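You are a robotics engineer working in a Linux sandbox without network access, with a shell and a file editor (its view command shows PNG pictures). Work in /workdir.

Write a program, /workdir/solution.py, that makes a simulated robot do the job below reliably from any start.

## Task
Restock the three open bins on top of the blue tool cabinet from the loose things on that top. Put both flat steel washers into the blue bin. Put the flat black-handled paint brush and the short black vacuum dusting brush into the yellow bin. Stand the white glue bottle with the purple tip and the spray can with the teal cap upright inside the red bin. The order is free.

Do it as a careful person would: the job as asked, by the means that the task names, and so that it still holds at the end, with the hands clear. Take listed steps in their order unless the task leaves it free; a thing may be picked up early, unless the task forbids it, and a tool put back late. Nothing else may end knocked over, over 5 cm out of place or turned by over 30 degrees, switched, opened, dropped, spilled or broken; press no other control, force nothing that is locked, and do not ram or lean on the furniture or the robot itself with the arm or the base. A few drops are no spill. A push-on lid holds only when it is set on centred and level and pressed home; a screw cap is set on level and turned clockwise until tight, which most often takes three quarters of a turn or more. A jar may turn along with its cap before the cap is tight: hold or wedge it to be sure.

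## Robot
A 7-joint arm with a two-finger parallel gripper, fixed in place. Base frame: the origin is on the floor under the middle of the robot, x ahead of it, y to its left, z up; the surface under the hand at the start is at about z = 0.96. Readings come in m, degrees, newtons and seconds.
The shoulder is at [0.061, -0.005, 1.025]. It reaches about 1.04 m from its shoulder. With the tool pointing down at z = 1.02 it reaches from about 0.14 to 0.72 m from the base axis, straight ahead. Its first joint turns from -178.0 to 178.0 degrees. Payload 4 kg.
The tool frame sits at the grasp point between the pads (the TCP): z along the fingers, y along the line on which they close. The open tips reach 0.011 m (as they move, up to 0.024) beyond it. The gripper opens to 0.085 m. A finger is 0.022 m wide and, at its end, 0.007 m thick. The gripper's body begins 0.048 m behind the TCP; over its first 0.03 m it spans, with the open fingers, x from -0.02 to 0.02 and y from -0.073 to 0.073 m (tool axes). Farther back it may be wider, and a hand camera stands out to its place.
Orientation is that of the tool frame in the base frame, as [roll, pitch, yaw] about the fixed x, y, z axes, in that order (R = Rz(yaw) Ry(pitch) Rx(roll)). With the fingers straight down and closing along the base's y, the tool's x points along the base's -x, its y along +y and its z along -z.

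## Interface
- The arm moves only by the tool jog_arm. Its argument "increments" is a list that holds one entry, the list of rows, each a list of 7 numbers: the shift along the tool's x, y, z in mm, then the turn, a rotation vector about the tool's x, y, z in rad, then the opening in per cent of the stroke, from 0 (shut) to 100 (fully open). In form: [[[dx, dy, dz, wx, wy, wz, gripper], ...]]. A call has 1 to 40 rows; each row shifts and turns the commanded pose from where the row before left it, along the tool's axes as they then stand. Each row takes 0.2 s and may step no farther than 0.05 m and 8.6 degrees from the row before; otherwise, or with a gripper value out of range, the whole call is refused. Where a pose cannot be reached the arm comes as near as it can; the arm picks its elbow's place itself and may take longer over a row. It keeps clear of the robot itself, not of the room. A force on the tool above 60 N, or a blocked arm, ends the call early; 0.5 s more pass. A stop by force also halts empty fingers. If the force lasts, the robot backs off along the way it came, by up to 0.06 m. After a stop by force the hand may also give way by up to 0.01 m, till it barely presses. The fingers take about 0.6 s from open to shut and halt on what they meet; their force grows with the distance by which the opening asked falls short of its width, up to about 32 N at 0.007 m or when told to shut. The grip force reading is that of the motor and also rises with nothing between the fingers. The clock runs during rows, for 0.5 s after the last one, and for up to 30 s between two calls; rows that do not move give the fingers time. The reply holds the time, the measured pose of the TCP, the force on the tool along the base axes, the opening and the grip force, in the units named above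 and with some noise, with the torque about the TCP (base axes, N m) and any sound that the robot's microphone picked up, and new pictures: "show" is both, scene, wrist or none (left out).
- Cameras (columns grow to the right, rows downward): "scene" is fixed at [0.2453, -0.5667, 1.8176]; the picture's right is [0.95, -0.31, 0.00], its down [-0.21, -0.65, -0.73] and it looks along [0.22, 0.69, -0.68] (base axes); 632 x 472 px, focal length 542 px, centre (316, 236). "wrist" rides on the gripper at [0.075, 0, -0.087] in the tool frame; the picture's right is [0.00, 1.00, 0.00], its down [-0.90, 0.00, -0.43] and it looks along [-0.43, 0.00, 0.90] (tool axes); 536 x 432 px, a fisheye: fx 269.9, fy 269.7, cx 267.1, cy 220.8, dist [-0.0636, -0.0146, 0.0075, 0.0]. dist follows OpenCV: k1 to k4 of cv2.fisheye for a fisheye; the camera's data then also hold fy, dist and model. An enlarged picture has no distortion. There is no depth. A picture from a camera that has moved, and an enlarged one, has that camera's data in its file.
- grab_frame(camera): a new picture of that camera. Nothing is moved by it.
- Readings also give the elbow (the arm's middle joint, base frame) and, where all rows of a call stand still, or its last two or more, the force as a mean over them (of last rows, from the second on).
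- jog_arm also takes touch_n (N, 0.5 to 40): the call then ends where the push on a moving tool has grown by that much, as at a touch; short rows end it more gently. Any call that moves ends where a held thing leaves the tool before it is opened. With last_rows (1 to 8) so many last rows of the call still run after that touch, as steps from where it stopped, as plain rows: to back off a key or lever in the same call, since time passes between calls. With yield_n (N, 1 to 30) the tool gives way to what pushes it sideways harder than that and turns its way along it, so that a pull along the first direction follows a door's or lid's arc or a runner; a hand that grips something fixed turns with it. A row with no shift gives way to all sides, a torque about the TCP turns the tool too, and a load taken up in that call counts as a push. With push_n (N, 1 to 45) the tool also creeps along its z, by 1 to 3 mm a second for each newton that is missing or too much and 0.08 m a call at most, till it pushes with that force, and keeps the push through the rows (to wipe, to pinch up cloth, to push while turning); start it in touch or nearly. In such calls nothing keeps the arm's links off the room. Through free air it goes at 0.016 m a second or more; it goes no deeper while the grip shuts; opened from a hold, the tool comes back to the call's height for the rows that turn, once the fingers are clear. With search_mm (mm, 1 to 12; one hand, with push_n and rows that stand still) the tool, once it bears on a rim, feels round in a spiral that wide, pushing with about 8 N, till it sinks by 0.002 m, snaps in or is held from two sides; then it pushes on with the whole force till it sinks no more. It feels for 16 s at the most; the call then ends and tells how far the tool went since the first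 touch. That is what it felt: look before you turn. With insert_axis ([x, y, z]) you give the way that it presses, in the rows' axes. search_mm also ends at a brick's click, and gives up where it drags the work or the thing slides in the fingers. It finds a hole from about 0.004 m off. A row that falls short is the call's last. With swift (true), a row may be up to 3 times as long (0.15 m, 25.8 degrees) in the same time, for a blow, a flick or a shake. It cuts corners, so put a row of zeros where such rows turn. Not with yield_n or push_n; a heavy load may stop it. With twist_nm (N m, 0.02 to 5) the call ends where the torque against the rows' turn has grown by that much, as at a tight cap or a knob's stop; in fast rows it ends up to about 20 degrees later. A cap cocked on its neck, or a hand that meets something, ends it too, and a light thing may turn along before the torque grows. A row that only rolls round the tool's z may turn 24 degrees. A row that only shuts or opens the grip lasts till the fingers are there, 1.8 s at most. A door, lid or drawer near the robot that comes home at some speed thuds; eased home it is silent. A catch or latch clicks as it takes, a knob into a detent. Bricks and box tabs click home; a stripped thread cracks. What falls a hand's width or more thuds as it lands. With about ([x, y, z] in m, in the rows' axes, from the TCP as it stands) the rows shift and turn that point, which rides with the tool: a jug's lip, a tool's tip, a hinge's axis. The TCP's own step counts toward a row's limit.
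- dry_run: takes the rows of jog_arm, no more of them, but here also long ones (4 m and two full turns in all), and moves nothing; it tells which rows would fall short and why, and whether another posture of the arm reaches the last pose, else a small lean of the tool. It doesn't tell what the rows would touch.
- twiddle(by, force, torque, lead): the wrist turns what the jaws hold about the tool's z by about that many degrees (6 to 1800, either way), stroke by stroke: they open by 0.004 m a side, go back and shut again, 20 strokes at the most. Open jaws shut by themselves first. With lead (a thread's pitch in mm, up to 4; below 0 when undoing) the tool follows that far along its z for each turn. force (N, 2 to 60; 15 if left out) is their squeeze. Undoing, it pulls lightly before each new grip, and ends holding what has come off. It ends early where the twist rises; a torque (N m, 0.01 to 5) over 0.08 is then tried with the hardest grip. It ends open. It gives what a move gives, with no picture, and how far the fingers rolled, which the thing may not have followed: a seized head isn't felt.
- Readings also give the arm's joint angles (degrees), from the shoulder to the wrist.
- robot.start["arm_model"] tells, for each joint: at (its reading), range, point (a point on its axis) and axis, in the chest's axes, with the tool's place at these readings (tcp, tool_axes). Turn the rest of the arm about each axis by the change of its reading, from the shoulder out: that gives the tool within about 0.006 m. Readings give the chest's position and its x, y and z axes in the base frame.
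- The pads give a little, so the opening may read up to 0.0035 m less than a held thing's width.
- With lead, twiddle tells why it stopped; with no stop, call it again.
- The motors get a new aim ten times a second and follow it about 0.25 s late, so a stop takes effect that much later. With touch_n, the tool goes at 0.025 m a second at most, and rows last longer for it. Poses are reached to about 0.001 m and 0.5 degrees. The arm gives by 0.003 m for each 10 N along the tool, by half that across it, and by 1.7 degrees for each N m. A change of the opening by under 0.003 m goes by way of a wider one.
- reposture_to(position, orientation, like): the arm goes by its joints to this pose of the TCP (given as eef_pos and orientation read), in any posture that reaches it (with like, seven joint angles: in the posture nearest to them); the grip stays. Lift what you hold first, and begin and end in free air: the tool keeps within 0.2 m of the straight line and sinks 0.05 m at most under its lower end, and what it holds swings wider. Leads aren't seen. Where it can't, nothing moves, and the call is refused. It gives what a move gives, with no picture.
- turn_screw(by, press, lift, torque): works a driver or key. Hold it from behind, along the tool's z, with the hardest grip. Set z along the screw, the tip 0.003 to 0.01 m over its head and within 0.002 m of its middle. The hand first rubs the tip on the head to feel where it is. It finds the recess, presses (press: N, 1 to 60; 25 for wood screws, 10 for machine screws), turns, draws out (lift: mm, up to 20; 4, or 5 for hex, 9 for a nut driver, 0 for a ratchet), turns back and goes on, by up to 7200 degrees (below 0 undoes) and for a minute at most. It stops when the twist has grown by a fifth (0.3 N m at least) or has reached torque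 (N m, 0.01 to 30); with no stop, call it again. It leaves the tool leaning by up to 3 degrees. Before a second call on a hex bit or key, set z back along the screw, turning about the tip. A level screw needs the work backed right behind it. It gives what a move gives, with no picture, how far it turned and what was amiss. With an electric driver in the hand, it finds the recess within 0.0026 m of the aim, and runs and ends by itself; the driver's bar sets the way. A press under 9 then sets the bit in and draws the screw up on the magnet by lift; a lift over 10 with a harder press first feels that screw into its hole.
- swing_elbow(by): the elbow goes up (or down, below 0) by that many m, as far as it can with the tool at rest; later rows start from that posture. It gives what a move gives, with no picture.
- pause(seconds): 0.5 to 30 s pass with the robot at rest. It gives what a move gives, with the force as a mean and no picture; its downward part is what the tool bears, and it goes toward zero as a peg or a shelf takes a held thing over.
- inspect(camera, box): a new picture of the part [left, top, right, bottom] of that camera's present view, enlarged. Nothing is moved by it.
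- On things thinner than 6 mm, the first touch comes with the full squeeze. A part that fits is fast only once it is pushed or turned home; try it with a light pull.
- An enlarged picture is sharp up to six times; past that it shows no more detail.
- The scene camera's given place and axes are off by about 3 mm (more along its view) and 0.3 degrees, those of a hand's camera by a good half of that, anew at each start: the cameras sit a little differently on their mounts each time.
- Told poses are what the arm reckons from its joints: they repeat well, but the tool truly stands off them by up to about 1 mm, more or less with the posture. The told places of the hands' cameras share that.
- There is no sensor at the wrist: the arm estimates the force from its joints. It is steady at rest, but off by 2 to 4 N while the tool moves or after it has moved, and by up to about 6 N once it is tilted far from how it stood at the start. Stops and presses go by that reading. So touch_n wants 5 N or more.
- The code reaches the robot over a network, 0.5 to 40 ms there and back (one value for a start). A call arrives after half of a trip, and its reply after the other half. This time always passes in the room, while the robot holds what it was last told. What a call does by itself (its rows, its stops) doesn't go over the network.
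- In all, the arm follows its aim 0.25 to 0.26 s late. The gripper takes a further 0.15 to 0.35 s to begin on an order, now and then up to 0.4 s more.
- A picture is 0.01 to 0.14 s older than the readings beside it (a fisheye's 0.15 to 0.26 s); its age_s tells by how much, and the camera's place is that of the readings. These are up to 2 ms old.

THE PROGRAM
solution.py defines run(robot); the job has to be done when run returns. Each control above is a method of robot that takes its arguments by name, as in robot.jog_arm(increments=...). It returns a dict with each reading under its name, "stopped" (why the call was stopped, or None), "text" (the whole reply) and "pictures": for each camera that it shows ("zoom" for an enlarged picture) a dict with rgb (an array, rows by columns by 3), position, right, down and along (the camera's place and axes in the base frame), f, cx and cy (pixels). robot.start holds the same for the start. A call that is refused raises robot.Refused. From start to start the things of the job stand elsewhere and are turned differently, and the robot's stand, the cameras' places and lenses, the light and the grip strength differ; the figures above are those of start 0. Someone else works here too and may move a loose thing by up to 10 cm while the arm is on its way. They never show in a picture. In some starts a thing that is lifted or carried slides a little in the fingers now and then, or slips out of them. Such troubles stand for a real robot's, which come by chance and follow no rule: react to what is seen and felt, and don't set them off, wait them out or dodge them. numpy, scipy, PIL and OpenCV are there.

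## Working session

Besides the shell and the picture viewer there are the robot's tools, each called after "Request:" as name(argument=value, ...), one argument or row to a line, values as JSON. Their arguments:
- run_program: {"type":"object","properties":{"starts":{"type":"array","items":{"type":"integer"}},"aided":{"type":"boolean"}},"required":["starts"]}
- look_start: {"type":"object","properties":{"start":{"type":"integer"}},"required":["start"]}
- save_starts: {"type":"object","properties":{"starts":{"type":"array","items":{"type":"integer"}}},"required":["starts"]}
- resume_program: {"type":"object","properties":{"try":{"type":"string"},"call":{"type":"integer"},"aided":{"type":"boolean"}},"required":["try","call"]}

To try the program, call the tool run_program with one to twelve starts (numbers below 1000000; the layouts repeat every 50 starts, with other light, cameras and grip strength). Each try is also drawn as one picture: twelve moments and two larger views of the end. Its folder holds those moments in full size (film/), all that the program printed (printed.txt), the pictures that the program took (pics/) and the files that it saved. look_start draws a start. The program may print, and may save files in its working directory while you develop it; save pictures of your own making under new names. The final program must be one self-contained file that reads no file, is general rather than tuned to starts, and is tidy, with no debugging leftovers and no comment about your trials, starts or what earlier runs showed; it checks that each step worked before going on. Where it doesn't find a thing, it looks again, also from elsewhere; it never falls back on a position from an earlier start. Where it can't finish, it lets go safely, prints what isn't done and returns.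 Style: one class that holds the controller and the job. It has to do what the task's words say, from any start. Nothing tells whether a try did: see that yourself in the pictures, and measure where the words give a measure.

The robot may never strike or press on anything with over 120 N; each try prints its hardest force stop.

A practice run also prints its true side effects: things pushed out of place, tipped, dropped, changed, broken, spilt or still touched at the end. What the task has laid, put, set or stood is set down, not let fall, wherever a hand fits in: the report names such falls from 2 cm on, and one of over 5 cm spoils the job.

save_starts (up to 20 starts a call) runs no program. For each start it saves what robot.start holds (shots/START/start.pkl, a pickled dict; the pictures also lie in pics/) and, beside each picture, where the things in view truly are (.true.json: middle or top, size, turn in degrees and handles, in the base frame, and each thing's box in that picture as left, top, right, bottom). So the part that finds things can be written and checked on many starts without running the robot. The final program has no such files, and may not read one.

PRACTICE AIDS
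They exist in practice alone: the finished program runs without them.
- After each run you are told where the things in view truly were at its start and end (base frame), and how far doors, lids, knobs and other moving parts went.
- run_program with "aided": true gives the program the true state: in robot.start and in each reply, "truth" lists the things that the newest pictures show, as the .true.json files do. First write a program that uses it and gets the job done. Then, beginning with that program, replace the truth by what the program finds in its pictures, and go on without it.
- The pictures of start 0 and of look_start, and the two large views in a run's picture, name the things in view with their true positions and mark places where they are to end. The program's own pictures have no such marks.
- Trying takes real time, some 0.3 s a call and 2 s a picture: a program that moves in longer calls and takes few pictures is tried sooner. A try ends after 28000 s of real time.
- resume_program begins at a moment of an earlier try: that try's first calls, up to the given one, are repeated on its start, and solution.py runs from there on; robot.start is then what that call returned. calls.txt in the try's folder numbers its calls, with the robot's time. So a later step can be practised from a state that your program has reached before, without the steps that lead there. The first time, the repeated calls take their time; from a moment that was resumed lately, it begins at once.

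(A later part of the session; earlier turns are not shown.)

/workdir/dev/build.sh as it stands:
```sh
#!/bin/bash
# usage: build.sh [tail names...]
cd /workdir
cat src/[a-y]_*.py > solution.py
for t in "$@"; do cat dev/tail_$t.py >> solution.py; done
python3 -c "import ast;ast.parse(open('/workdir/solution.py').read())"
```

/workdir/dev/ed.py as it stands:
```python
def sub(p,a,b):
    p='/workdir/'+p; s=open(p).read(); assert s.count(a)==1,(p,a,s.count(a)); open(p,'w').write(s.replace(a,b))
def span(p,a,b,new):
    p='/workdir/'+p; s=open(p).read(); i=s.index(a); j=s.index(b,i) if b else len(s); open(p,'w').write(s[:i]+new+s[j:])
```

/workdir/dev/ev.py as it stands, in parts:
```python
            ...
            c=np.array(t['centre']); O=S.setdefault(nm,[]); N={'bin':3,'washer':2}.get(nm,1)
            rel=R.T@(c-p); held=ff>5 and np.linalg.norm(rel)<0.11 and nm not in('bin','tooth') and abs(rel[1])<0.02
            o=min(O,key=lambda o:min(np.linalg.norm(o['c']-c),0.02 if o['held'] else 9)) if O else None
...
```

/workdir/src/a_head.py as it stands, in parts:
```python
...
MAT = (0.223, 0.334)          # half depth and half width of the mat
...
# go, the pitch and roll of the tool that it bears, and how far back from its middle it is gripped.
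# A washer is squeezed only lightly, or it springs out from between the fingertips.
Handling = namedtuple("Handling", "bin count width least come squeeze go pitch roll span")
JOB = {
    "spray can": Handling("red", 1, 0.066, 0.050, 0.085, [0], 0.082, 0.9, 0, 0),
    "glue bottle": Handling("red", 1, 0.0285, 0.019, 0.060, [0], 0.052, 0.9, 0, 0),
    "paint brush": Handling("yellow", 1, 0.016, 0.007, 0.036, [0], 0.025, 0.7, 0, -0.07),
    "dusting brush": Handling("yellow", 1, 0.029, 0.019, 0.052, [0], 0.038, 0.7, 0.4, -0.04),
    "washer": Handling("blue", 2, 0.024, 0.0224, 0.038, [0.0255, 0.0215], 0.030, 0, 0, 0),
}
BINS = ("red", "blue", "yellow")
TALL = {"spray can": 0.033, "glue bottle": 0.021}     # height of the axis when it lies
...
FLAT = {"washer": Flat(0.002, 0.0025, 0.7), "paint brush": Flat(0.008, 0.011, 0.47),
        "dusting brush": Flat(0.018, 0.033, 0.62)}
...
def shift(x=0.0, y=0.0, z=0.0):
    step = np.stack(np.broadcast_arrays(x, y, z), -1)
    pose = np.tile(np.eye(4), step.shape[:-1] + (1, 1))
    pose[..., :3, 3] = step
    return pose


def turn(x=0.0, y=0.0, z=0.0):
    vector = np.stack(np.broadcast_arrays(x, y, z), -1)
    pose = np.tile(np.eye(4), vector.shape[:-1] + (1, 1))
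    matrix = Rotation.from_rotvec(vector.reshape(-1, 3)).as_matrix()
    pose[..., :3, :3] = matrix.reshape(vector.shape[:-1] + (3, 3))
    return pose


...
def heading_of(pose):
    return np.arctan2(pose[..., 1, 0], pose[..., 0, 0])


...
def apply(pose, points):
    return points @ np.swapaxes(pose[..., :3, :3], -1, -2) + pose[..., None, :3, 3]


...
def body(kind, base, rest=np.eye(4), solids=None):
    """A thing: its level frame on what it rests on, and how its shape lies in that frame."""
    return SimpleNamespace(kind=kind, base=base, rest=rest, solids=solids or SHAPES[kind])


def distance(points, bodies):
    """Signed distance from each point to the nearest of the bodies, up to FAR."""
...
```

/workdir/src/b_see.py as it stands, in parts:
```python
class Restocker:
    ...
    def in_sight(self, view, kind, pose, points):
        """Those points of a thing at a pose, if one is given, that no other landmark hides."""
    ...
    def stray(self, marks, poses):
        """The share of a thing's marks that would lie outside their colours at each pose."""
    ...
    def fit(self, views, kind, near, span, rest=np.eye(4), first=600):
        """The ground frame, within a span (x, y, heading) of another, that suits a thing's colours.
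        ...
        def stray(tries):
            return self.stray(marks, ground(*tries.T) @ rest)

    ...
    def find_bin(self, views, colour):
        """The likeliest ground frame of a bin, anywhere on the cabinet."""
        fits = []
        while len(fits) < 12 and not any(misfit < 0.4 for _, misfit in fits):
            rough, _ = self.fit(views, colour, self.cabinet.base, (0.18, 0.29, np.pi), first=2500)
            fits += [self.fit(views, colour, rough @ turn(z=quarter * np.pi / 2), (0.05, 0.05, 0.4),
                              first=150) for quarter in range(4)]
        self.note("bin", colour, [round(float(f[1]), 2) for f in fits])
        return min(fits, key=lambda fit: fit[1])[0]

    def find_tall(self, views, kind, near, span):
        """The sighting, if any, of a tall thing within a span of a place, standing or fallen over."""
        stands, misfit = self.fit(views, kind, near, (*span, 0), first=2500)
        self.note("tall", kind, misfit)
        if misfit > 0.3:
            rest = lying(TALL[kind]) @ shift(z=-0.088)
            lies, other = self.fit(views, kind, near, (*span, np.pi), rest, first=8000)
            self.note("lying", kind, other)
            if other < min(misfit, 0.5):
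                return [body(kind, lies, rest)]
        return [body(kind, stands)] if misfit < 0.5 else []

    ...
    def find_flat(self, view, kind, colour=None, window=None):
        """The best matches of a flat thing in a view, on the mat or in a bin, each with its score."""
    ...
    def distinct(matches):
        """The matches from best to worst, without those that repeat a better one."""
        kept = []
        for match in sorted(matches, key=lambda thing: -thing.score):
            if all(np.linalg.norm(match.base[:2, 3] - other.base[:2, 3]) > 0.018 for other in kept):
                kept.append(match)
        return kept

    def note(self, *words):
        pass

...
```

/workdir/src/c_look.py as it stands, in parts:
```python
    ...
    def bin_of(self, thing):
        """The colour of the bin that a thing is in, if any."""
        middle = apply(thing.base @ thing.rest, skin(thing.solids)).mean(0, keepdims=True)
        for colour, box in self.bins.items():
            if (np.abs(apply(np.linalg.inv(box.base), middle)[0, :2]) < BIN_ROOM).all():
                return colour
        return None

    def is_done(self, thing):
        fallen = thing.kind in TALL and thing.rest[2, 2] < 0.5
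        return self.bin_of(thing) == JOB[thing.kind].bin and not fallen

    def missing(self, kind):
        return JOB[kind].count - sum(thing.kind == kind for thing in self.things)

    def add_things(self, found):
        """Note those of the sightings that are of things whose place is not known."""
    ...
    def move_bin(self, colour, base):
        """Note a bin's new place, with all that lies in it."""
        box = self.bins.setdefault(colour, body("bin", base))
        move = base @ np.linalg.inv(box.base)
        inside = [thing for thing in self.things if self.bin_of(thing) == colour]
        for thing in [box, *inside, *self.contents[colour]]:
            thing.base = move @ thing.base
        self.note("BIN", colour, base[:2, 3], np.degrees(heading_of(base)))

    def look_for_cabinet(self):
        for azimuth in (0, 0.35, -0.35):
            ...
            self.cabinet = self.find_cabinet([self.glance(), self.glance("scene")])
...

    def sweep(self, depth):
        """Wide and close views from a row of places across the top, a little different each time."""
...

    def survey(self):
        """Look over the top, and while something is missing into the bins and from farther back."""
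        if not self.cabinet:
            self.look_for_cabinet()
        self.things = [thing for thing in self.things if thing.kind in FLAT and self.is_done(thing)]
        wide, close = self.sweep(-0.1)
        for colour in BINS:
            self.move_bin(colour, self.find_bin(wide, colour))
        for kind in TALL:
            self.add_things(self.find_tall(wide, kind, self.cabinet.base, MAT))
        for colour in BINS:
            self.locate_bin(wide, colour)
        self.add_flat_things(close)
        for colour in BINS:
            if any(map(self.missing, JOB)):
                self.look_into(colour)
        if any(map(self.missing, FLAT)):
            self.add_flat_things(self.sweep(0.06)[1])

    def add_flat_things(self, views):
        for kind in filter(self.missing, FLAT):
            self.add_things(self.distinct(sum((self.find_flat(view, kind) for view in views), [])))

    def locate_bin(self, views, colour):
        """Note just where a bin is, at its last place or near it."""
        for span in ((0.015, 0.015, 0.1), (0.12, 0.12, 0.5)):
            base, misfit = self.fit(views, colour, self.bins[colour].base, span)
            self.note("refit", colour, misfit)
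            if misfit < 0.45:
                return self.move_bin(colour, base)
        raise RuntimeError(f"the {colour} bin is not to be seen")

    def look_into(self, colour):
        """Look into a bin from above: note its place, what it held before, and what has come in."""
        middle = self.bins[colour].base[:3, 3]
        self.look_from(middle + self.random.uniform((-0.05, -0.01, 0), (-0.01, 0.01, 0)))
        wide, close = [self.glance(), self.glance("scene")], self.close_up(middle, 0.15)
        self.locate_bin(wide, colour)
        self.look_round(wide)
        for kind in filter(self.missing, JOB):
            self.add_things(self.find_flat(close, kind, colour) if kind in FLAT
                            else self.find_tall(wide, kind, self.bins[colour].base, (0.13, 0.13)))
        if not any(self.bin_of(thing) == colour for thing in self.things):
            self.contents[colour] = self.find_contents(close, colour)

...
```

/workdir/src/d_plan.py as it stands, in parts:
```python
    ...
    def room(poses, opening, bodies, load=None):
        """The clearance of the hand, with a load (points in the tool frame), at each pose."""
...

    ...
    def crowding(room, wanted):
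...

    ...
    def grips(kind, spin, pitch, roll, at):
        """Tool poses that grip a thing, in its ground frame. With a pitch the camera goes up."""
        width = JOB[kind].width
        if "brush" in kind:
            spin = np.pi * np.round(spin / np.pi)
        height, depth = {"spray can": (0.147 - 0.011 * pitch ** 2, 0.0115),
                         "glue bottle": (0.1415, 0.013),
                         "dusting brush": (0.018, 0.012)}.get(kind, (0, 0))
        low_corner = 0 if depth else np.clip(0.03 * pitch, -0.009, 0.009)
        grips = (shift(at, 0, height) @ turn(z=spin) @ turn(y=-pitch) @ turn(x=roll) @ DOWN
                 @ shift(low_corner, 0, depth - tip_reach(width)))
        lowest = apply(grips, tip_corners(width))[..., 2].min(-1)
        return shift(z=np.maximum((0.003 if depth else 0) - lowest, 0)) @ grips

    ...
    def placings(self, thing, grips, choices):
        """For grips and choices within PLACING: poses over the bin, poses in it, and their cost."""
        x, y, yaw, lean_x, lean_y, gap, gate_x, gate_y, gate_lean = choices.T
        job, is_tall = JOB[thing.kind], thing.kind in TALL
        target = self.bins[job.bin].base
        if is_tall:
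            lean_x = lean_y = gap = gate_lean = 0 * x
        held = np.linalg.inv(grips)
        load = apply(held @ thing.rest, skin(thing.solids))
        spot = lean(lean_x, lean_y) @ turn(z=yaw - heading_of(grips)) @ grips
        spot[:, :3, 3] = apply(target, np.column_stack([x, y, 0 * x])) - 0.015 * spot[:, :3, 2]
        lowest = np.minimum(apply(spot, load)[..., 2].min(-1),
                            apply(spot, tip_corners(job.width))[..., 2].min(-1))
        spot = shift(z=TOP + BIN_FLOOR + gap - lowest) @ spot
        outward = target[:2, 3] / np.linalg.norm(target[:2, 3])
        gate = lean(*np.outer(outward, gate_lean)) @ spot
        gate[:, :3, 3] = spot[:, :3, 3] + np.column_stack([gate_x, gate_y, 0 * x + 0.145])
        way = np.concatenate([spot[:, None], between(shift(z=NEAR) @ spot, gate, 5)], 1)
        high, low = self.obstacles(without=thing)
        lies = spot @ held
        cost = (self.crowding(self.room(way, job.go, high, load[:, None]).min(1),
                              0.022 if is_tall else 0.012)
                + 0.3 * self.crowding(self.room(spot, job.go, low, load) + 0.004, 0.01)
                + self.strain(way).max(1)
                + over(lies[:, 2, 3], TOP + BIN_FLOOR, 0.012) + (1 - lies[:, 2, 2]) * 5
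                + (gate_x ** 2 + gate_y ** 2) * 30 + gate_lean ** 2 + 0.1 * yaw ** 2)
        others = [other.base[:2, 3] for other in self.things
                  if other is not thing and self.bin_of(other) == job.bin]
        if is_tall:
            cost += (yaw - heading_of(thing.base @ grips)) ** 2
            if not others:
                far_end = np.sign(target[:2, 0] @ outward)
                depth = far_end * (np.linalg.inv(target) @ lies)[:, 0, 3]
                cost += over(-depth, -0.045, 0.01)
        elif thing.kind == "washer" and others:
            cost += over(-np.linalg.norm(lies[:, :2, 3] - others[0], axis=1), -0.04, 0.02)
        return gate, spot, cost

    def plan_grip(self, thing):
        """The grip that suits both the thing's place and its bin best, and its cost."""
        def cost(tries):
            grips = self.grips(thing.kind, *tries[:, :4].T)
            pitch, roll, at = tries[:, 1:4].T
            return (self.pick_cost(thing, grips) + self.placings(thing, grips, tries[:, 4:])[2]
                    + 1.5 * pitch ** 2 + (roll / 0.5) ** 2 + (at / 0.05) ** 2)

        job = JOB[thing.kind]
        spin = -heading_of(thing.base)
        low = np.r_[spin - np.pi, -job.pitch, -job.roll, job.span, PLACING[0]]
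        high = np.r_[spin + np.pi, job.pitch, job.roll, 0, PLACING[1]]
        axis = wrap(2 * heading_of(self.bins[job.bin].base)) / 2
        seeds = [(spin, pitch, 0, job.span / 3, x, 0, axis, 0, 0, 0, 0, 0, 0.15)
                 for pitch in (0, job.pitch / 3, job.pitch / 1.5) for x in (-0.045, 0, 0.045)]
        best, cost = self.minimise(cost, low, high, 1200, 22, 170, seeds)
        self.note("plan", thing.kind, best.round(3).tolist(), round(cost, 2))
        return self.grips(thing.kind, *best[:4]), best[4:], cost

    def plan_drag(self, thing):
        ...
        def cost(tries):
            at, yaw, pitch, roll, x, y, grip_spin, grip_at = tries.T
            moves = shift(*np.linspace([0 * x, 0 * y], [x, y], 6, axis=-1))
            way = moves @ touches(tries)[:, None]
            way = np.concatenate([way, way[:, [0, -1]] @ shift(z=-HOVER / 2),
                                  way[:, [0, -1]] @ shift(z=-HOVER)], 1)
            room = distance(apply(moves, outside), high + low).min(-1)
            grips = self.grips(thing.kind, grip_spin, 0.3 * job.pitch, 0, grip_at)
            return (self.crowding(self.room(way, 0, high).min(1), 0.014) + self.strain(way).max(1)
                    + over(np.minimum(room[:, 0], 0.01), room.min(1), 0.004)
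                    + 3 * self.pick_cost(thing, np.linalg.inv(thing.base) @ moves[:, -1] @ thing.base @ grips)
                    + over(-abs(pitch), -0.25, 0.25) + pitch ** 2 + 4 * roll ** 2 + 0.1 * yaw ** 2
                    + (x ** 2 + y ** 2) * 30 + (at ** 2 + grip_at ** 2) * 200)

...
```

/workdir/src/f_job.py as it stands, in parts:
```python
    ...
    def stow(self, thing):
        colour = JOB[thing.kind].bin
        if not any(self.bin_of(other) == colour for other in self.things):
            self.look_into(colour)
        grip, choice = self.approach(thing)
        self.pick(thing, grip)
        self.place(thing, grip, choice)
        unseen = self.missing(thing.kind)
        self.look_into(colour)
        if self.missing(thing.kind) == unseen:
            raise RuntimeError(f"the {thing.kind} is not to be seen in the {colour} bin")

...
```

View /workdir/dev/v.png

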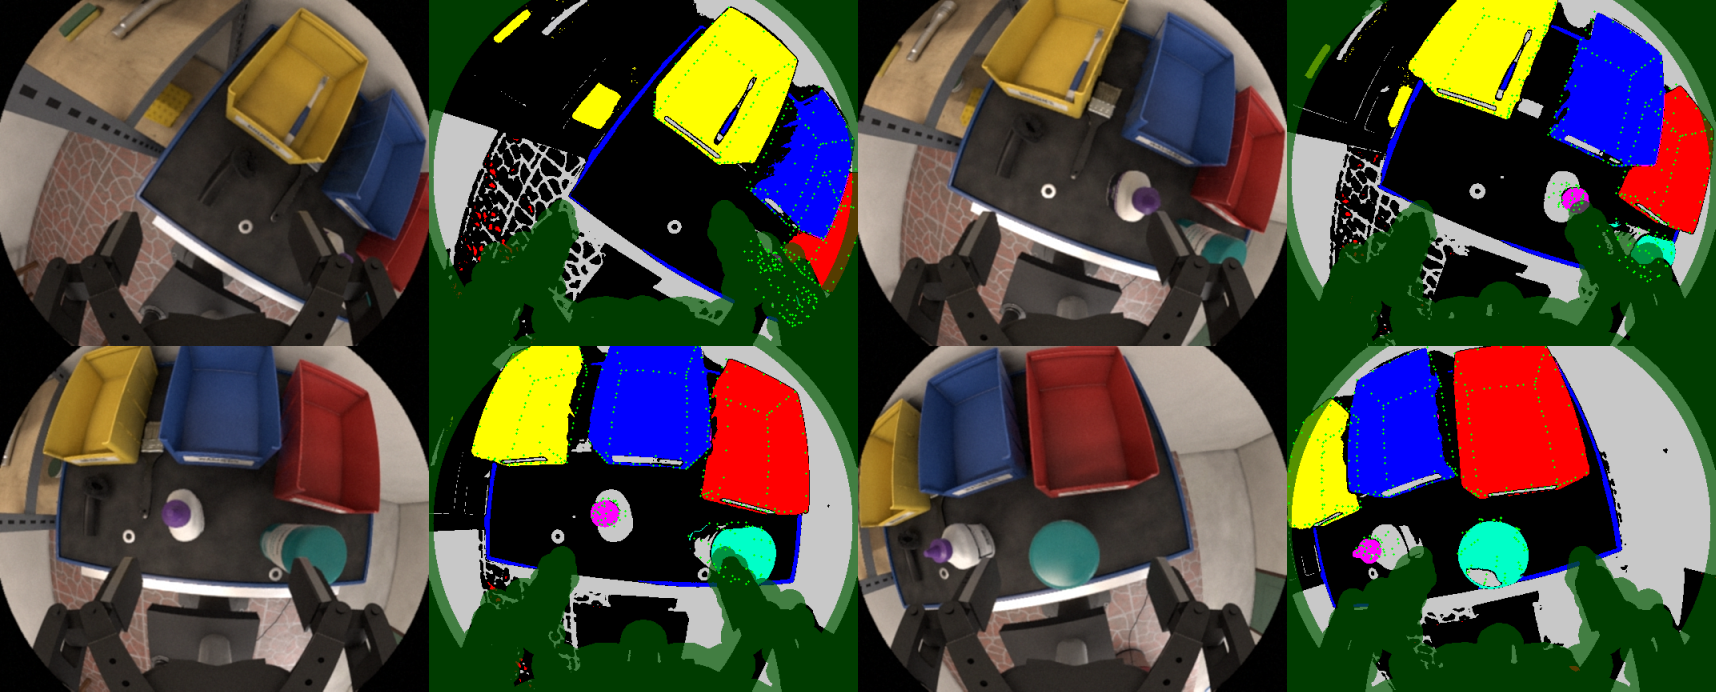

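```bash
cd /workdir; python3 - <<'EOF'
import sys; sys.path.insert(0,'dev')
from ed import *
C='src/c_look.py'; B='src/b_see.py'; A='src/a_head.py'; D='src/d_plan.py'; F='src/f_job.py'
span(C,'    def survey(','    def look_into','''    def survey(self):
        """Look over the top and into the bins, and from further places while something is missing."""
        if not self.cabinet:
            self.look_for_cabinet()
        self.things = [thing for thing in self.things if thing.kind in FLAT and self.is_done(thing)]
        for row, depth in enumerate((-0.1, 0.06, -0.17)):
            wide, close = self.sweep(depth)
            for colour in BINS:
                if colour not in self.bins:
                    self.bins[colour] = body("bin", self.find_bin(wide, colour)[0])
            for kind in filter(self.missing, JOB):
                self.add_things(self.find_tall(wide, kind, self.cabinet.base, MAT) if kind in TALL else
                                self.distinct(sum((self.find_flat(view, kind) for view in close), [])))
            for colour in BINS if row == 0 else ():
                self.look_into(colour)
            if not any(map(self.missing, JOB)):
                return

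    def locate_bin(self, views, colour):
        """Note just where a bin is. Its back is the end with neither a cut-out nor a label."""
        base, misfit = self.fit(views, colour, self.bins[colour].base, (0.015, 0.015, 0.1))
        self.note("refit", colour, misfit)
        if misfit > 0.4:
            base, misfit = min((base, misfit), self.find_bin(views, colour), key=lambda fit: fit[1])
        if misfit > 0.6:
            raise RuntimeError(f"the {colour} bin is not to be seen")
        back = np.mgrid[0.116:0.117, -0.045:0.05:0.015, 0.045:0.12:0.012].reshape(3, -1).T
        ends = [base, base @ turn(z=np.pi)]
        gaps = [self.stray([(view, colour, self.in_sight(view, colour, pose, back)) for view in views],
                           pose) for pose in ends]
        self.note("ends", colour, *gaps)
        self.move_bin(colour, ends[np.argmin(gaps)])

''')
sub(C,'''        box = self.bins.setdefault(colour, body("bin", base))
        move = base @ np.linalg.inv(box.base)
        inside = [thing for thing in self.things if self.bin_of(thing) == colour]
        for thing in [box, *inside, *self.contents[colour]]:
            thing.base = move @ thing.base
''','''        box = self.bins[colour]
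        inside = [thing for thing in self.things if self.bin_of(thing) == colour]
        for thing in inside + self.contents[colour]:
            thing.base = shift(*(base - box.base)[:2, 3]) @ thing.base
        box.base = base
''')
sub(B,'''        return min(fits, key=lambda fit: fit[1])[0]''','''        return min(fits, key=lambda fit: fit[1])''')
sub(B,'''anywhere on the cabinet."""''','''anywhere on the cabinet, and its misfit."""''')
sub(B,'''        if misfit > 0.3:
''','''        if misfit > 0.5:
''')
sub(B,'''min(misfit, 0.5)''','''min(misfit, 0.8)''')
sub(B,'''if misfit < 0.5 else []''','''if misfit < 0.8 else []''')
sub(F,'''        if not any(self.bin_of(other) == colour for other in self.things):
            self.look_into(colour)
        grip''','''        grip''')
sub(A,'''0.082, 0.9, 0, 0)''','''0.080, (0.85, 1.15), 0, 0)''')
sub(A,'''0.052, 0.9, 0, 0)''','''0.052, (-0.3, 0.9), 0, 0)''')
sub(A,'''0.025, 0.7, 0,''','''0.025, (-0.5, 0.7), 0,''')
sub(A,'''0.038, 0.7, 0.4''','''0.038, (-0.5, 0.7), 0.4''')
sub(A,'''0.030, 0, 0, 0)''','''0.030, (0, 0), 0, 0)''')
sub(A,'''# A washer is squeezed only lightly, or it springs out from between the fingertips.
''','''# The can is taken aslant, to reach its body below the push-on cap. A washer is squeezed only lightly,
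# or it springs out from between the fingertips.
''')
sub(D,'''(0.147 - 0.011 * pitch ** 2, 0.0115)''','''(0.117, 0.011)''')
sub(D,'''            lean_x = lean_y = gap = gate_lean = 0 * x''','''            lean_x = lean_y = gap = gate_x = gate_y = gate_lean = 0 * x''')
sub(D,'''        cost = (self.crowding(self.room(way, job.go, high, load[:, None]).min(1),
                              0.022 if is_tall else 0.012)
''','''        cost = (self.crowding(self.room(way, job.go, high, load[:, None]).min(1), 0.012)
''')
sub(D,'''            cost += (yaw - heading_of(thing.base @ grips)) ** 2
''','''            cost += self.crowding(distance(apply(spot, load), high).min(-1), 0.024)
''')
sub(D,'''-job.pitch, -job.roll''','''job.pitch[0], -job.roll''')
sub(D,'''np.pi, job.pitch, job.roll''','''np.pi, job.pitch[1], job.roll''')
sub(D,'''for pitch in (0, job.pitch / 3, job.pitch / 1.5)''','''for pitch in np.clip((0, 0.25, 0.5), *job.pitch)''')
sub(D,'''0.3 * job.pitch,''','''0.3 * job.pitch[1],''')
EOF
cat dev/tplan.py
```

```text
import os; os.environ['OMP_NUM_THREADS']=os.environ['OPENBLAS_NUM_THREADS']='1'
from lib import *
LAY=pickle.load(open('lay.pkl','rb'))
def one(s):
    d,T=start(s); R=Restocker(types.SimpleNamespace(start=d))
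    cab,bins,things=LAY[s]
    R.cabinet=body('cabinet',cab.base); R.bins={c:body('bin',b.base) for c,b in bins.items()}; R.loose=[body(t.kind,t.base,t.rest) for t in things]
    R.contents['yellow']=[body('other',R.bins['yellow'].base@shift(-0.002,-0.042,0.004),solids=[(0,0,0.006,0.095,0.0075,0.006,0)])]
    t0=time.time(); out=[]
    for kind in JOB:
        for th in [t for t in R.loose if t.kind==kind]:
            N=[]; R.note=lambda *a:N.append(a)
            grip,ch,c=R.plan_grip(th)
            gate,spot,pc=R.placings(th,grip[None],ch[None]); hi,lo=R.obstacles(th)
            r1=R.room(th.base@grip,JOB[kind].come,hi); r2=R.room(np.concatenate([spot,between(shift(z=NEAR)@spot[0],gate[0],20)]),JOB[kind].go,hi,apply(np.linalg.inv(grip)@th.rest,skin(th.solids))).min()
            R.loose=[t for t in R.loose if t is not th]; th.base=spot[0]@np.linalg.inv(grip); R.stowed.append(th)
            out.append(f"{kind[0]} c{c:.1f} p{np.degrees(N[-1][2][1]):.0f} r{r1*1000:.0f}/{r2*1000:.0f}"+('' if kind in TALL else f" t{np.degrees(np.arccos(min(1,th.base[2,2]))):.0f} h{(th.base[2,3]-0.964)*1000:.0f}"))
            th.base=ground(*th.base[:2,3],heading_of(th.base),0.004)
    return f"{s} {time.time()-t0:.0f}s "+' | '.join(out)
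if __name__=='__main__':
    from multiprocessing import Pool
    for r in Pool(2).imap(one,[int(a) for a in sys.argv[1:]] or range(50)): print(r,flush=True)
```

```bash
cd /workdir/dev; sed -i 's/R.loose=\[t for t in R.loose if t is not th\]; //; s/; R.stowed.append(th)//; s/R\.loose/R.things/g; s/for kind in JOB:/for kind in [k for k in JOB if k[0] in os.environ.get("K","sgpdw")]:/; s/ r{r1\*1000/ y{np.degrees(to_vector(th.base0@grip)[5]):.0f},{np.degrees(to_vector(spot[0])[5]):.0f} r{r1*1000/; s/N=\[\]; R.note/th.base0=th.base; N=[]; R.note/' tplan.py; K=sg python3 tplan.py | paste - - | cut -c1-170
```

```text
0 6s s c1.1 p49 y53,-0 r39/12 | g c0.1 p11 y42,-6 r40/24	1 6s s c1.1 p49 y16,0 r22/13 | g c0.4 p30 y-33,-13 r40/24
2 5s s c1.1 p49 y20,-0 r18/13 | g c0.1 p15 y16,-5 r40/24	3 5s s c1.1 p49 y-5,-0 r40/13 | g c0.3 p24 y10,-10 r40/24
4 5s s c1.1 p49 y49,0 r40/13 | g c0.3 p26 y-19,-13 r40/24	5 4s s c1.1 p49 y-2,0 r40/12 | g c0.1 p16 y-30,-9 r40/24
6 5s s c1.1 p49 y-8,-0 r40/13 | g c0.3 p25 y-62,-12 r19/24	7 5s s c1.1 p49 y37,-0 r40/13 | g c0.1 p16 y39,-5 r40/24
8 6s s c1.1 p49 y31,-0 r40/13 | g c0.4 p31 y-40,-13 r40/24	9 4s s c1.1 p49 y-10,0 r40/13 | g c0.1 p17 y-65,-8 r40/24
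10 4s s c1.1 p49 y2,-0 r40/12 | g c0.2 p19 y-65,-9 r40/24	11 5s s c1.1 p49 y28,-0 r40/13 | g c0.1 p17 y14,-7 r40/24
12 4s s c1.1 p49 y-11,0 r40/13 | g c0.2 p22 y-18,-8 r40/24	13 5s s c1.1 p49 y1,-0 r40/12 | g c0.2 p20 y-60,-13 r18/24
14 4s s c1.1 p49 y5,0 r40/12 | g c0.1 p17 y-47,-10 r30/24	15 5s s c1.1 p49 y25,0 r16/13 | g c0.4 p30 y-14,-13 r40/24
16 5s s c1.1 p49 y10,0 r40/12 | g c0.1 p13 y13,-5 r40/24	17 4s s c1.1 p49 y25,-0 r40/12 | g c0.1 p18 y53,-6 r40/24
18 5s s c1.1 p49 y-17,-0 r40/12 | g c0.1 p18 y-69,-8 r40/24	19 5s s c1.1 p49 y16,0 r28/13 | g c0.1 p15 y-71,-6 r40/24
20 5s s c1.1 p49 y35,0 r40/12 | g c0.2 p22 y73,-8 r40/24	21 5s s c1.1 p49 y-3,0 r40/13 | g c0.3 p24 y27,-12 r40/24
22 5s s c1.1 p49 y48,-0 r40/13 | g c0.1 p16 y33,-6 r40/24	23 5s s c1.1 p49 y45,-0 r18/13 | g c0.4 p30 y-7,-9 r40/24
24 4s s c1.1 p49 y30,0 r40/12 | g c0.2 p20 y-61,-10 r40/24	25 4s s c1.1 p49 y7,0 r28/12 | g c0.3 p27 y-32,-14 r40/24
26 5s s c1.1 p49 y35,-0 r40/12 | g c0.1 p15 y-11,-5 r40/24	27 5s s c1.1 p49 y-12,-22 r22/12 | g c0.7 p38 y-64,-10 r40/24
28 4s s c1.1 p49 y24,0 r40/13 | g c0.1 p17 y-7,-10 r40/24	29 4s s c1.1 p49 y-11,-0 r40/12 | g c0.2 p23 y-19,-10 r40/24
30 6s s c1.1 p49 y19,0 r40/13 | g c0.3 p24 y-19,-11 r40/24	31 4s s c1.1 p49 y7,0 r40/13 | g c0.2 p22 y-43,-8 r40/24
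32 5s s c1.1 p49 y21,0 r19/13 | g c0.1 p18 y-64,-8 r40/24	33 5s s c1.1 p49 y-14,-0 r40/13 | g c0.2 p20 y-45,-13 r40/24
34 6s s c1.1 p49 y25,-25 r31/12 | g c0.5 p33 y-80,-7 r40/21	35 5s s c1.1 p49 y-0,0 r40/13 | g c0.5 p32 y3,-15 r40/24
36 5s s c1.1 p49 y25,-0 r40/13 | g c0.4 p30 y-52,-11 r40/24	37 6s s c1.1 p49 y46,0 r30/12 | g c0.3 p24 y14,-11 r36/24
38 6s s c1.1 p49 y45,-0 r18/12 | g c0.1 p17 y22,-9 r40/24	39 5s s c1.1 p49 y6,-0 r40/13 | g c0.4 p30 y-89,-18 r40/23
40 6s s c1.1 p49 y-3,-0 r40/12 | g c0.1 p12 y-31,-7 r40/24	41 5s s c1.1 p49 y-80,0 r40/12 | g c0.5 p32 y-70,-14 r40/24
42 6s s c1.1 p49 y44,-0 r29/13 | g c0.5 p32 y-54,-15 r40/24	43 6s s c1.1 p49 y44,0 r40/12 | g c0.2 p19 y-6,-14 r40/24
44 5s s c1.1 p49 y7,0 r40/12 | g c0.5 p32 y-34,-15 r40/24	45 4s s c1.1 p49 y17,-0 r40/12 | g c0.4 p29 y14,-17 r40/24
46 4s s c1.1 p49 y27,-0 r40/13 | g c0.4 p30 y1,-12 r40/24	47 4s s c1.1 p49 y22,-0 r40/12 | g c0.3 p25 y-11,-13 r40/24
48 4s s c1.1 p49 y20,-0 r40/12 | g c0.2 p21 y-56,-12 r40/24	49 5s s c1.1 p49 y-10,-0 r40/13 | g c0.3 p24 y-9,-9 r40/24
```

```bash
cd /workdir; dev/build.sh log; sed -i 's/held=ff>5 and/held=ff>2 and w>0.005 and/' dev/ev.py; df -h . | tail -1; du -sh runs
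```

```text
/dev/vda        252G  4.5G   77G   6% /
2.8G	runs
```

Request:
run_program(
  starts=[106,108,109,110,111,112,113,114],
  aided=true,
)

```text
start 106: the program ran to its end; ended at 292 s after 178 calls; force stops 0; side effects: none; picture: runs/022_start106/film.png
truly, at the start (base frame, m): washer middle [0.459, 0.054, 0.961], turned 140.0 degrees; parts bin middle [0.707, -0.02, 1.022], turned -90.0 degrees; washer middle [0.419, -0.039, 0.961], turned -95.0 degrees; black-handled paint brush middle [0.581, 0.1, 0.966], turned -90.0 degrees; parts bin middle [0.707, 0.2, 1.022], turned -90.0 degrees; black dusting brush attachment middle [0.508, 0.202, 0.979], turned -87.0 degrees; glue bottle middle [0.538, -0.103, 1.047], turned -45.0 degrees; parts bin top [0.716, -0.2, 0.964], turned -89.0 degrees; contact cleaner can middle [0.433, -0.288, 1.041], turned 146.0 degrees; lid middle [0.433, -0.288, 1.113], turned 146.0 degrees
truly, at the end (base frame, m): washer middle [0.671, -0.033, 0.965], turned 61.0 degrees; parts bin middle [0.707, -0.02, 1.022], turned -90.0 degrees; washer middle [0.735, -0.011, 0.965], turned -59.0 degrees; black-handled paint brush middle [0.704, 0.192, 0.97], turned -92.0 degrees; parts bin middle [0.707, 0.199, 1.022], turned -90.0 degrees; black dusting brush attachment middle [0.695, 0.227, 0.983], turned -71.0 degrees; glue bottle middle [0.663, -0.187, 1.051], turned -39.0 degrees; parts bin top [0.716, -0.2, 0.964], turned -89.0 degrees; contact cleaner can middle [0.76, -0.196, 1.045], turned 170.0 degrees; lid middle [0.76, -0.196, 1.117], turned 170.0 degrees; parts bin middle [0.716, -0.2, 1.022], turned -89.0 degrees; top tool cabinet drawer middle [0.508, -0.02, 0.841], slid to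 0.0 (shut 0.0, open 0.375)
truly, parts that move: top tool cabinet drawer slides from 0 (shut) to 375 (open) mm: 0 at the start, 0 to 0 on the way, 0 at the end; second tool cabinet drawer slides from 0 (shut) to 375 (open) mm: 0 at the start, 0 to 0 on the way, 0 at the end; third tool cabinet drawer slides from 0 (shut) to 375 (open) mm: 0 at the start, 0 to 0 on the way, 0 at the end

start 108: the program ran to its end; ended at 512 s after 446 calls; force stops 1, the hardest at 71 N; side effects: contact cleaner/cap was pushed out of place; contact cleaner/cap came off; washer was dropped, not set down; washer was let fall 15 cm into its place; picture: runs/022_start108/film.png
truly, at the start (base frame, m): washer middle [0.459, 0.259, 0.961], turned -134.0 degrees; parts bin middle [0.757, 0.03, 1.022], turned -90.0 degrees; washer middle [0.586, -0.237, 0.961], turned -3.0 degrees; black-handled paint brush middle [0.546, 0.082, 0.966], turned -145.0 degrees; parts bin middle [0.757, 0.25, 1.022], turned -90.0 degrees; black dusting brush attachment middle [0.558, 0.252, 0.979], turned -87.0 degrees; glue bottle middle [0.555, -0.123, 1.047], turned -86.0 degrees; parts bin top [0.757, -0.19, 0.964], turned -90.0 degrees; contact cleaner can middle [0.511, -0.208, 1.041], turned -91.0 degrees
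truly, at the end (base frame, m): washer middle [0.766, 0.04, 0.965], turned -163.0 degrees; parts bin middle [0.757, 0.03, 1.022], turned -90.0 degrees; washer middle [0.724, 0.013, 0.965], turned -100.0 degrees; black-handled paint brush middle [0.741, 0.26, 0.97], turned -69.0 degrees; parts bin middle [0.757, 0.25, 1.022], turned -90.0 degrees; black dusting brush attachment middle [0.779, 0.261, 0.989], turned -105.0 degrees; glue bottle middle [0.702, -0.175, 1.051], turned -75.0 degrees; parts bin top [0.757, -0.19, 0.964], turned -90.0 degrees; contact cleaner can middle [0.5, -0.213, 1.041], turned -89.0 degrees; top tool cabinet drawer middle [0.558, 0.03, 0.841], slid to 0.0 (shut 0.0, open 0.375); toothbrush middle [0.755, 0.208, 0.972], turned 0.0 degrees; parts bin middle [0.757, -0.19, 1.022], turned -90.0 degrees
truly, parts that move: top tool cabinet drawer slides from 0 (shut) to 375 (open) mm: 0 at the start, 0 to 0 on the way, 0 at the end; second tool cabinet drawer slides from 0 (shut) to 375 (open) mm: 0 at the start, 0 to 0 on the way, 0 at the end; third tool cabinet drawer slides from 0 (shut) to 375 (open) mm: 0 at the start, 0 to 0 on the way, 0 at the end
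Looking again: the arm did not get where it was sent.
Looking again: the spray can does not stay in one place.
Looking again: the arm did not get where it was sent.
Looking again: the washer slipped out of the fingers.
Looking again: the washer slipped out of the fingers.
Looking again: the hand has no room for the spray can.
Looking again: the hand has no room for the spray can.
Looking again: the hand has no room for the spray can.
Not done: 1 spray can for the red bin.

start 109: the program ran to its end; ended at 436 s after 275 calls; force stops 0; side effects: none; picture: runs/022_start109/film.png
truly, at the start (base frame, m): washer middle [0.406, 0.038, 0.961], turned -50.0 degrees; parts bin middle [0.657, 0.03, 1.022], turned -90.0 degrees; washer middle [0.371, -0.024, 0.961], turned 80.0 degrees; black-handled paint brush middle [0.456, 0.038, 0.966], turned -173.0 degrees; parts bin middle [0.657, 0.25, 1.022], turned -90.0 degrees; black dusting brush attachment middle [0.458, 0.252, 0.979], turned -87.0 degrees; glue bottle middle [0.457, -0.136, 1.047], turned -180.0 degrees; parts bin top [0.657, -0.19, 0.964], turned -90.0 degrees; contact cleaner can middle [0.382, -0.224, 1.041], turned -93.0 degrees; lid middle [0.382, -0.224, 1.113], turned -93.0 degrees; parts bin middle [0.657, -0.19, 1.022], turned -90.0 degrees
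truly, at the end (base frame, m): washer middle [0.67, -0.007, 0.965], turned -148.0 degrees; parts bin middle [0.657, 0.03, 1.022], turned -90.0 degrees; washer middle [0.645, 0.029, 0.965], turned 112.0 degrees; black-handled paint brush middle [0.658, 0.283, 0.97], turned -85.0 degrees; parts bin middle [0.657, 0.248, 1.022], turned -89.0 degrees; black dusting brush attachment middle [0.641, 0.249, 0.985], turned -50.0 degrees; glue bottle middle [0.605, -0.175, 1.051], turned -170.0 degrees; contact cleaner can middle [0.702, -0.188, 1.045], turned -103.0 degrees; lid middle [0.702, -0.188, 1.117], turned -103.0 degrees; toothbrush middle [0.655, 0.206, 0.972], turned 1.0 degrees; top tool cabinet drawer middle [0.458, 0.03, 0.841], slid to 0.0 (shut 0.0, open 0.375); parts bin middle [0.657, -0.19, 1.022], turned -90.0 degrees
truly, parts that move: top tool cabinet drawer slides from 0 (shut) to 375 (open) mm: 0 at the start, 0 to 0 on the way, 0 at the end; second tool cabinet drawer slides from 0 (shut) to 375 (open) mm: 0 at the start, 0 to 0 on the way, 0 at the end; third tool cabinet drawer slides from 0 (shut) to 375 (open) mm: 0 at the start, 0 to 0 on the way, 0 at the end
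Looking again: the spray can does not go into the red bin.
Looking again: the paint brush slipped out of the fingers.

start 110: the program ran to its end; ended at 306 s after 183 calls; force stops 0; side effects: none; picture: runs/022_start110/film.png
truly, at the start (base frame, m): washer middle [0.413, 0.052, 0.961], turned 107.0 degrees; parts bin middle [0.707, 0.03, 1.022], turned -90.0 degrees; washer middle [0.45, -0.153, 0.961], turned -118.0 degrees; black-handled paint brush middle [0.581, 0.15, 0.966], turned -90.0 degrees; parts bin middle [0.707, 0.25, 1.022], turned -90.0 degrees; black dusting brush attachment middle [0.508, 0.252, 0.979], turned -87.0 degrees; glue bottle middle [0.456, -0.063, 1.047], turned 148.0 degrees; parts bin top [0.676, -0.178, 0.964], turned -96.0 degrees; contact cleaner can middle [0.49, -0.254, 1.041], turned 62.0 degrees; lid middle [0.49, -0.254, 1.113], turned 62.0 degrees; parts bin middle [0.676, -0.178, 1.022], turned -96.0 degrees
truly, at the end (base frame, m): washer middle [0.717, 0.044, 0.965], turned 142.0 degrees; parts bin middle [0.707, 0.03, 1.022], turned -90.0 degrees; washer middle [0.67, 0.06, 0.965], turned -129.0 degrees; black-handled paint brush middle [0.712, 0.251, 0.97], turned -89.0 degrees; parts bin middle [0.707, 0.251, 1.022], turned -90.0 degrees; black dusting brush attachment middle [0.695, 0.271, 0.993], turned -54.0 degrees; glue bottle middle [0.621, -0.158, 1.051], turned 89.0 degrees; contact cleaner can middle [0.718, -0.185, 1.045], turned 13.0 degrees; lid middle [0.718, -0.185, 1.117], turned 13.0 degrees; parts bin middle [0.676, -0.178, 1.022], turned -96.0 degrees; toothbrush middle [0.705, 0.209, 0.972], turned 0.0 degrees; top tool cabinet drawer middle [0.508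, 0.03, 0.841], slid to 0.0 (shut 0.0, open 0.375)
truly, parts that move: top tool cabinet drawer slides from 0 (shut) to 375 (open) mm: 0 at the start, 0 to 0 on the way, 0 at the end; second tool cabinet drawer slides from 0 (shut) to 375 (open) mm: 0 at the start, 0 to 0 on the way, 0 at the end; third tool cabinet drawer slides from 0 (shut) to 375 (open) mm: 0 at the start, 0 to 0 on the way, 0 at the end

start 111: the program ran to its end; ended at 298 s after 182 calls; force stops 0; side effects: none; picture: runs/022_start111/film.png
truly, at the start (base frame, m): washer middle [0.547, 0.251, 0.961], turned 37.0 degrees; parts bin middle [0.707, 0.08, 1.022], turned -90.0 degrees; washer middle [0.468, 0.15, 0.961], turned 21.0 degrees; black-handled paint brush middle [0.581, 0.2, 0.966], turned -90.0 degrees; parts bin middle [0.707, 0.3, 1.022], turned -90.0 degrees; black dusting brush attachment middle [0.508, 0.302, 0.979], turned -87.0 degrees; glue bottle middle [0.429, 0.049, 1.047], turned 35.0 degrees; contact cleaner can middle [0.432, -0.218, 1.041], turned 112.0 degrees
truly, at the end (base frame, m): washer middle [0.648, 0.075, 0.965], turned -19.0 degrees; parts bin middle [0.707, 0.08, 1.022], turned -90.0 degrees; washer middle [0.689, 0.111, 0.965], turned 111.0 degrees; black-handled paint brush middle [0.703, 0.309, 0.97], turned -71.0 degrees; parts bin middle [0.707, 0.3, 1.022], turned -90.0 degrees; black dusting brush attachment middle [0.726, 0.3, 0.993], turned -49.0 degrees; glue bottle middle [0.606, -0.136, 1.051], turned -19.0 degrees; contact cleaner can middle [0.705, -0.157, 1.045], turned 168.0 degrees; lid middle [0.705, -0.157, 1.117], turned 168.0 degrees; parts bin middle [0.657, -0.158, 1.022], turned 85.0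 degrees; top tool cabinet drawer middle [0.508, 0.08, 0.841], slid to 0.0 (shut 0.0, open 0.375)
truly, parts that move: top tool cabinet drawer slides from 0 (shut) to 375 (open) mm: 0 at the start, 0 to 0 on the way, 0 at the end; second tool cabinet drawer slides from 0 (shut) to 375 (open) mm: 0 at the start, 0 to 0 on the way, 0 at the end; third tool cabinet drawer slides from 0 (shut) to 375 (open) mm: 0 at the start, 0 to 0 on the way, 0 at the end

start 112: the program ran to its end; ended at 553 s after 594 calls; force stops 0; side effects: none; picture: runs/022_start112/film.png
truly, at the start (base frame, m): washer middle [0.54, -0.038, 0.961], turned -173.0 degrees; parts bin middle [0.707, 0.08, 1.022], turned -90.0 degrees; washer middle [0.435, 0.167, 0.961], turned 160.0 degrees; black-handled paint brush middle [0.535, 0.145, 0.966], turned 174.0 degrees; parts bin middle [0.707, 0.3, 1.022], turned -90.0 degrees; black dusting brush attachment middle [0.508, 0.302, 0.979], turned -87.0 degrees; glue bottle middle [0.438, -0.061, 1.047], turned -87.0 degrees; parts bin top [0.707, -0.14, 0.964], turned -90.0 degrees; contact cleaner can middle [0.463, -0.205, 1.041], turned 87.0 degrees; lid middle [0.463, -0.205, 1.113], turned 87.0 degrees
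truly, at the end (base frame, m): washer middle [0.691, 0.092, 0.965], turned -53.0 degrees; parts bin middle [0.707, 0.08, 1.022], turned -90.0 degrees; washer middle [0.65, 0.08, 0.965], turned -158.0 degrees; black-handled paint brush middle [0.727, 0.315, 0.97], turned -99.0 degrees; parts bin middle [0.709, 0.296, 1.022], turned -89.0 degrees; black dusting brush attachment middle [0.731, 0.318, 0.998], turned -60.0 degrees; glue bottle middle [0.655, -0.125, 1.051], turned -105.0 degrees; parts bin top [0.707, -0.14, 0.964], turned -90.0 degrees; contact cleaner can middle [0.754, -0.138, 1.045], turned 56.0 degrees; lid middle [0.754, -0.138, 1.117], turned 56.0 degrees; top tool cabinet drawer middle [0.508, 0.08, 0.841], slid to 0.0 (shut 0.0, open 0.375); toothbrush middle [0.707, 0.254, 0.972], turned 1.0 degrees; parts bin middle [0.707, -0.14, 1.022], turned -90.0 degrees
truly, parts that move: top tool cabinet drawer slides from 0 (shut) to 375 (open) mm: 0 at the start, 0 to 0 on the way, 0 at the end; second tool cabinet drawer slides from 0 (shut) to 375 (open) mm: 0 at the start, 0 to 0 on the way, 0 at the end
Looking again: the washer is not to be seen in the blue bin.
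Looking again: the washer is not to be seen in the blue bin.
Looking again: a washer is not to be seen.
Looking again: a washer is not to be seen.
Looking again: a washer is not to be seen.
Looking again: a washer is not to be seen.
Looking again: a washer is not to be seen.
Not done: 2 washer for the blue bin.

start 113: the program ran to its end; ended at 308 s after 181 calls; force stops 0; side effects: none; picture: runs/022_start113/film.png
truly, at the start (base frame, m): washer middle [0.549, -0.114, 0.961], turned 113.0 degrees; parts bin middle [0.7, 0.007, 1.022], turned 87.0 degrees; washer middle [0.452, -0.097, 0.961], turned -120.0 degrees; black-handled paint brush middle [0.479, 0.003, 0.966], turned -49.0 degrees; parts bin middle [0.707, 0.2, 1.022], turned -90.0 degrees; black dusting brush attachment middle [0.508, 0.202, 0.979], turned -87.0 degrees; glue bottle middle [0.493, -0.158, 1.047], turned 69.0 degrees; contact cleaner can middle [0.431, -0.295, 1.041], turned -49.0 degrees
truly, at the end (base frame, m): washer middle [0.664, 0.004, 0.965], turned 95.0 degrees; parts bin middle [0.7, 0.007, 1.022], turned 87.0 degrees; washer middle [0.697, -0.02, 0.965], turned 168.0 degrees; black-handled paint brush middle [0.685, 0.212, 0.97], turned -68.0 degrees; parts bin middle [0.707, 0.2, 1.022], turned -90.0 degrees; black dusting brush attachment middle [0.712, 0.222, 0.994], turned -81.0 degrees; glue bottle middle [0.611, -0.216, 1.051], turned 124.0 degrees; parts bin top [0.663, -0.224, 0.964], turned 95.0 degrees; contact cleaner can middle [0.721, -0.224, 1.045], turned -23.0 degrees; lid middle [0.721, -0.224, 1.117], turned -23.0 degrees; parts bin middle [0.663, -0.224, 1.022], turned 95.0 degrees; top tool cabinet drawer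 middle [0.508, -0.02, 0.841], slid to 0.0 (shut 0.0, open 0.375)
truly, parts that move: top tool cabinet drawer slides from 0 (shut) to 375 (open) mm: 0 at the start, 0 to 0 on the way, 0 at the end

start 114: the program ran to its end; ended at 407 s after 272 calls; force stops 0; side effects: none; picture: runs/022_start114/film.png
truly, at the start (base frame, m): washer middle [0.405, 0.1, 0.961], turned -92.0 degrees; parts bin middle [0.657, 0.03, 1.022], turned -90.0 degrees; washer middle [0.42, 0.045, 0.961], turned 92.0 degrees; black-handled paint brush middle [0.498, 0.042, 0.966], turned -178.0 degrees; parts bin middle [0.657, 0.25, 1.022], turned -90.0 degrees; black dusting brush attachment middle [0.458, 0.252, 0.979], turned -87.0 degrees; glue bottle middle [0.484, -0.115, 1.047], turned -12.0 degrees; parts bin top [0.657, -0.19, 0.964], turned -90.0 degrees; contact cleaner can middle [0.447, -0.251, 1.041], turned -13.0 degrees; lid middle [0.447, -0.251, 1.113], turned -13.0 degrees; toothbrush middle [0.655, 0.208, 0.972], turned 0.0 degrees
truly, at the end (base frame, m): washer middle [0.661, 0.044, 0.965], turned -10.0 degrees; parts bin middle [0.657, 0.03, 1.022], turned -90.0 degrees; washer middle [0.622, 0.001, 0.965], turned -129.0 degrees; black-handled paint brush middle [0.653, 0.261, 0.97], turned -68.0 degrees; parts bin middle [0.657, 0.25, 1.022], turned -90.0 degrees; black dusting brush attachment middle [0.619, 0.264, 0.992], turned -53.0 degrees; glue bottle middle [0.605, -0.175, 1.051], turned -36.0 degrees; parts bin top [0.657, -0.19, 0.964], turned -90.0 degrees; contact cleaner can middle [0.704, -0.191, 1.045], turned 11.0 degrees; lid middle [0.704, -0.191, 1.117], turned 11.0 degrees; top tool cabinet drawer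 middle [0.458, 0.03, 0.841], slid to 0.0 (shut 0.0, open 0.375); parts bin middle [0.657, -0.19, 1.022], turned -90.0 degrees
truly, parts that move: top tool cabinet drawer slides from 0 (shut) to 375 (open) mm: 0 at the start, 0 to 0 on the way, 0 at the end; second tool cabinet drawer slides from 0 (shut) to 375 (open) mm: 0 at the start, 0 to 0 on the way, 0 at the end; third tool cabinet drawer slides from 0 (shut) to 375 (open) mm: 0 at the start, 0 to 0 on the way, 0 at the end
Looking again: the grip on the washer failed.
Looking again: the washer slipped out of the fingers.
```

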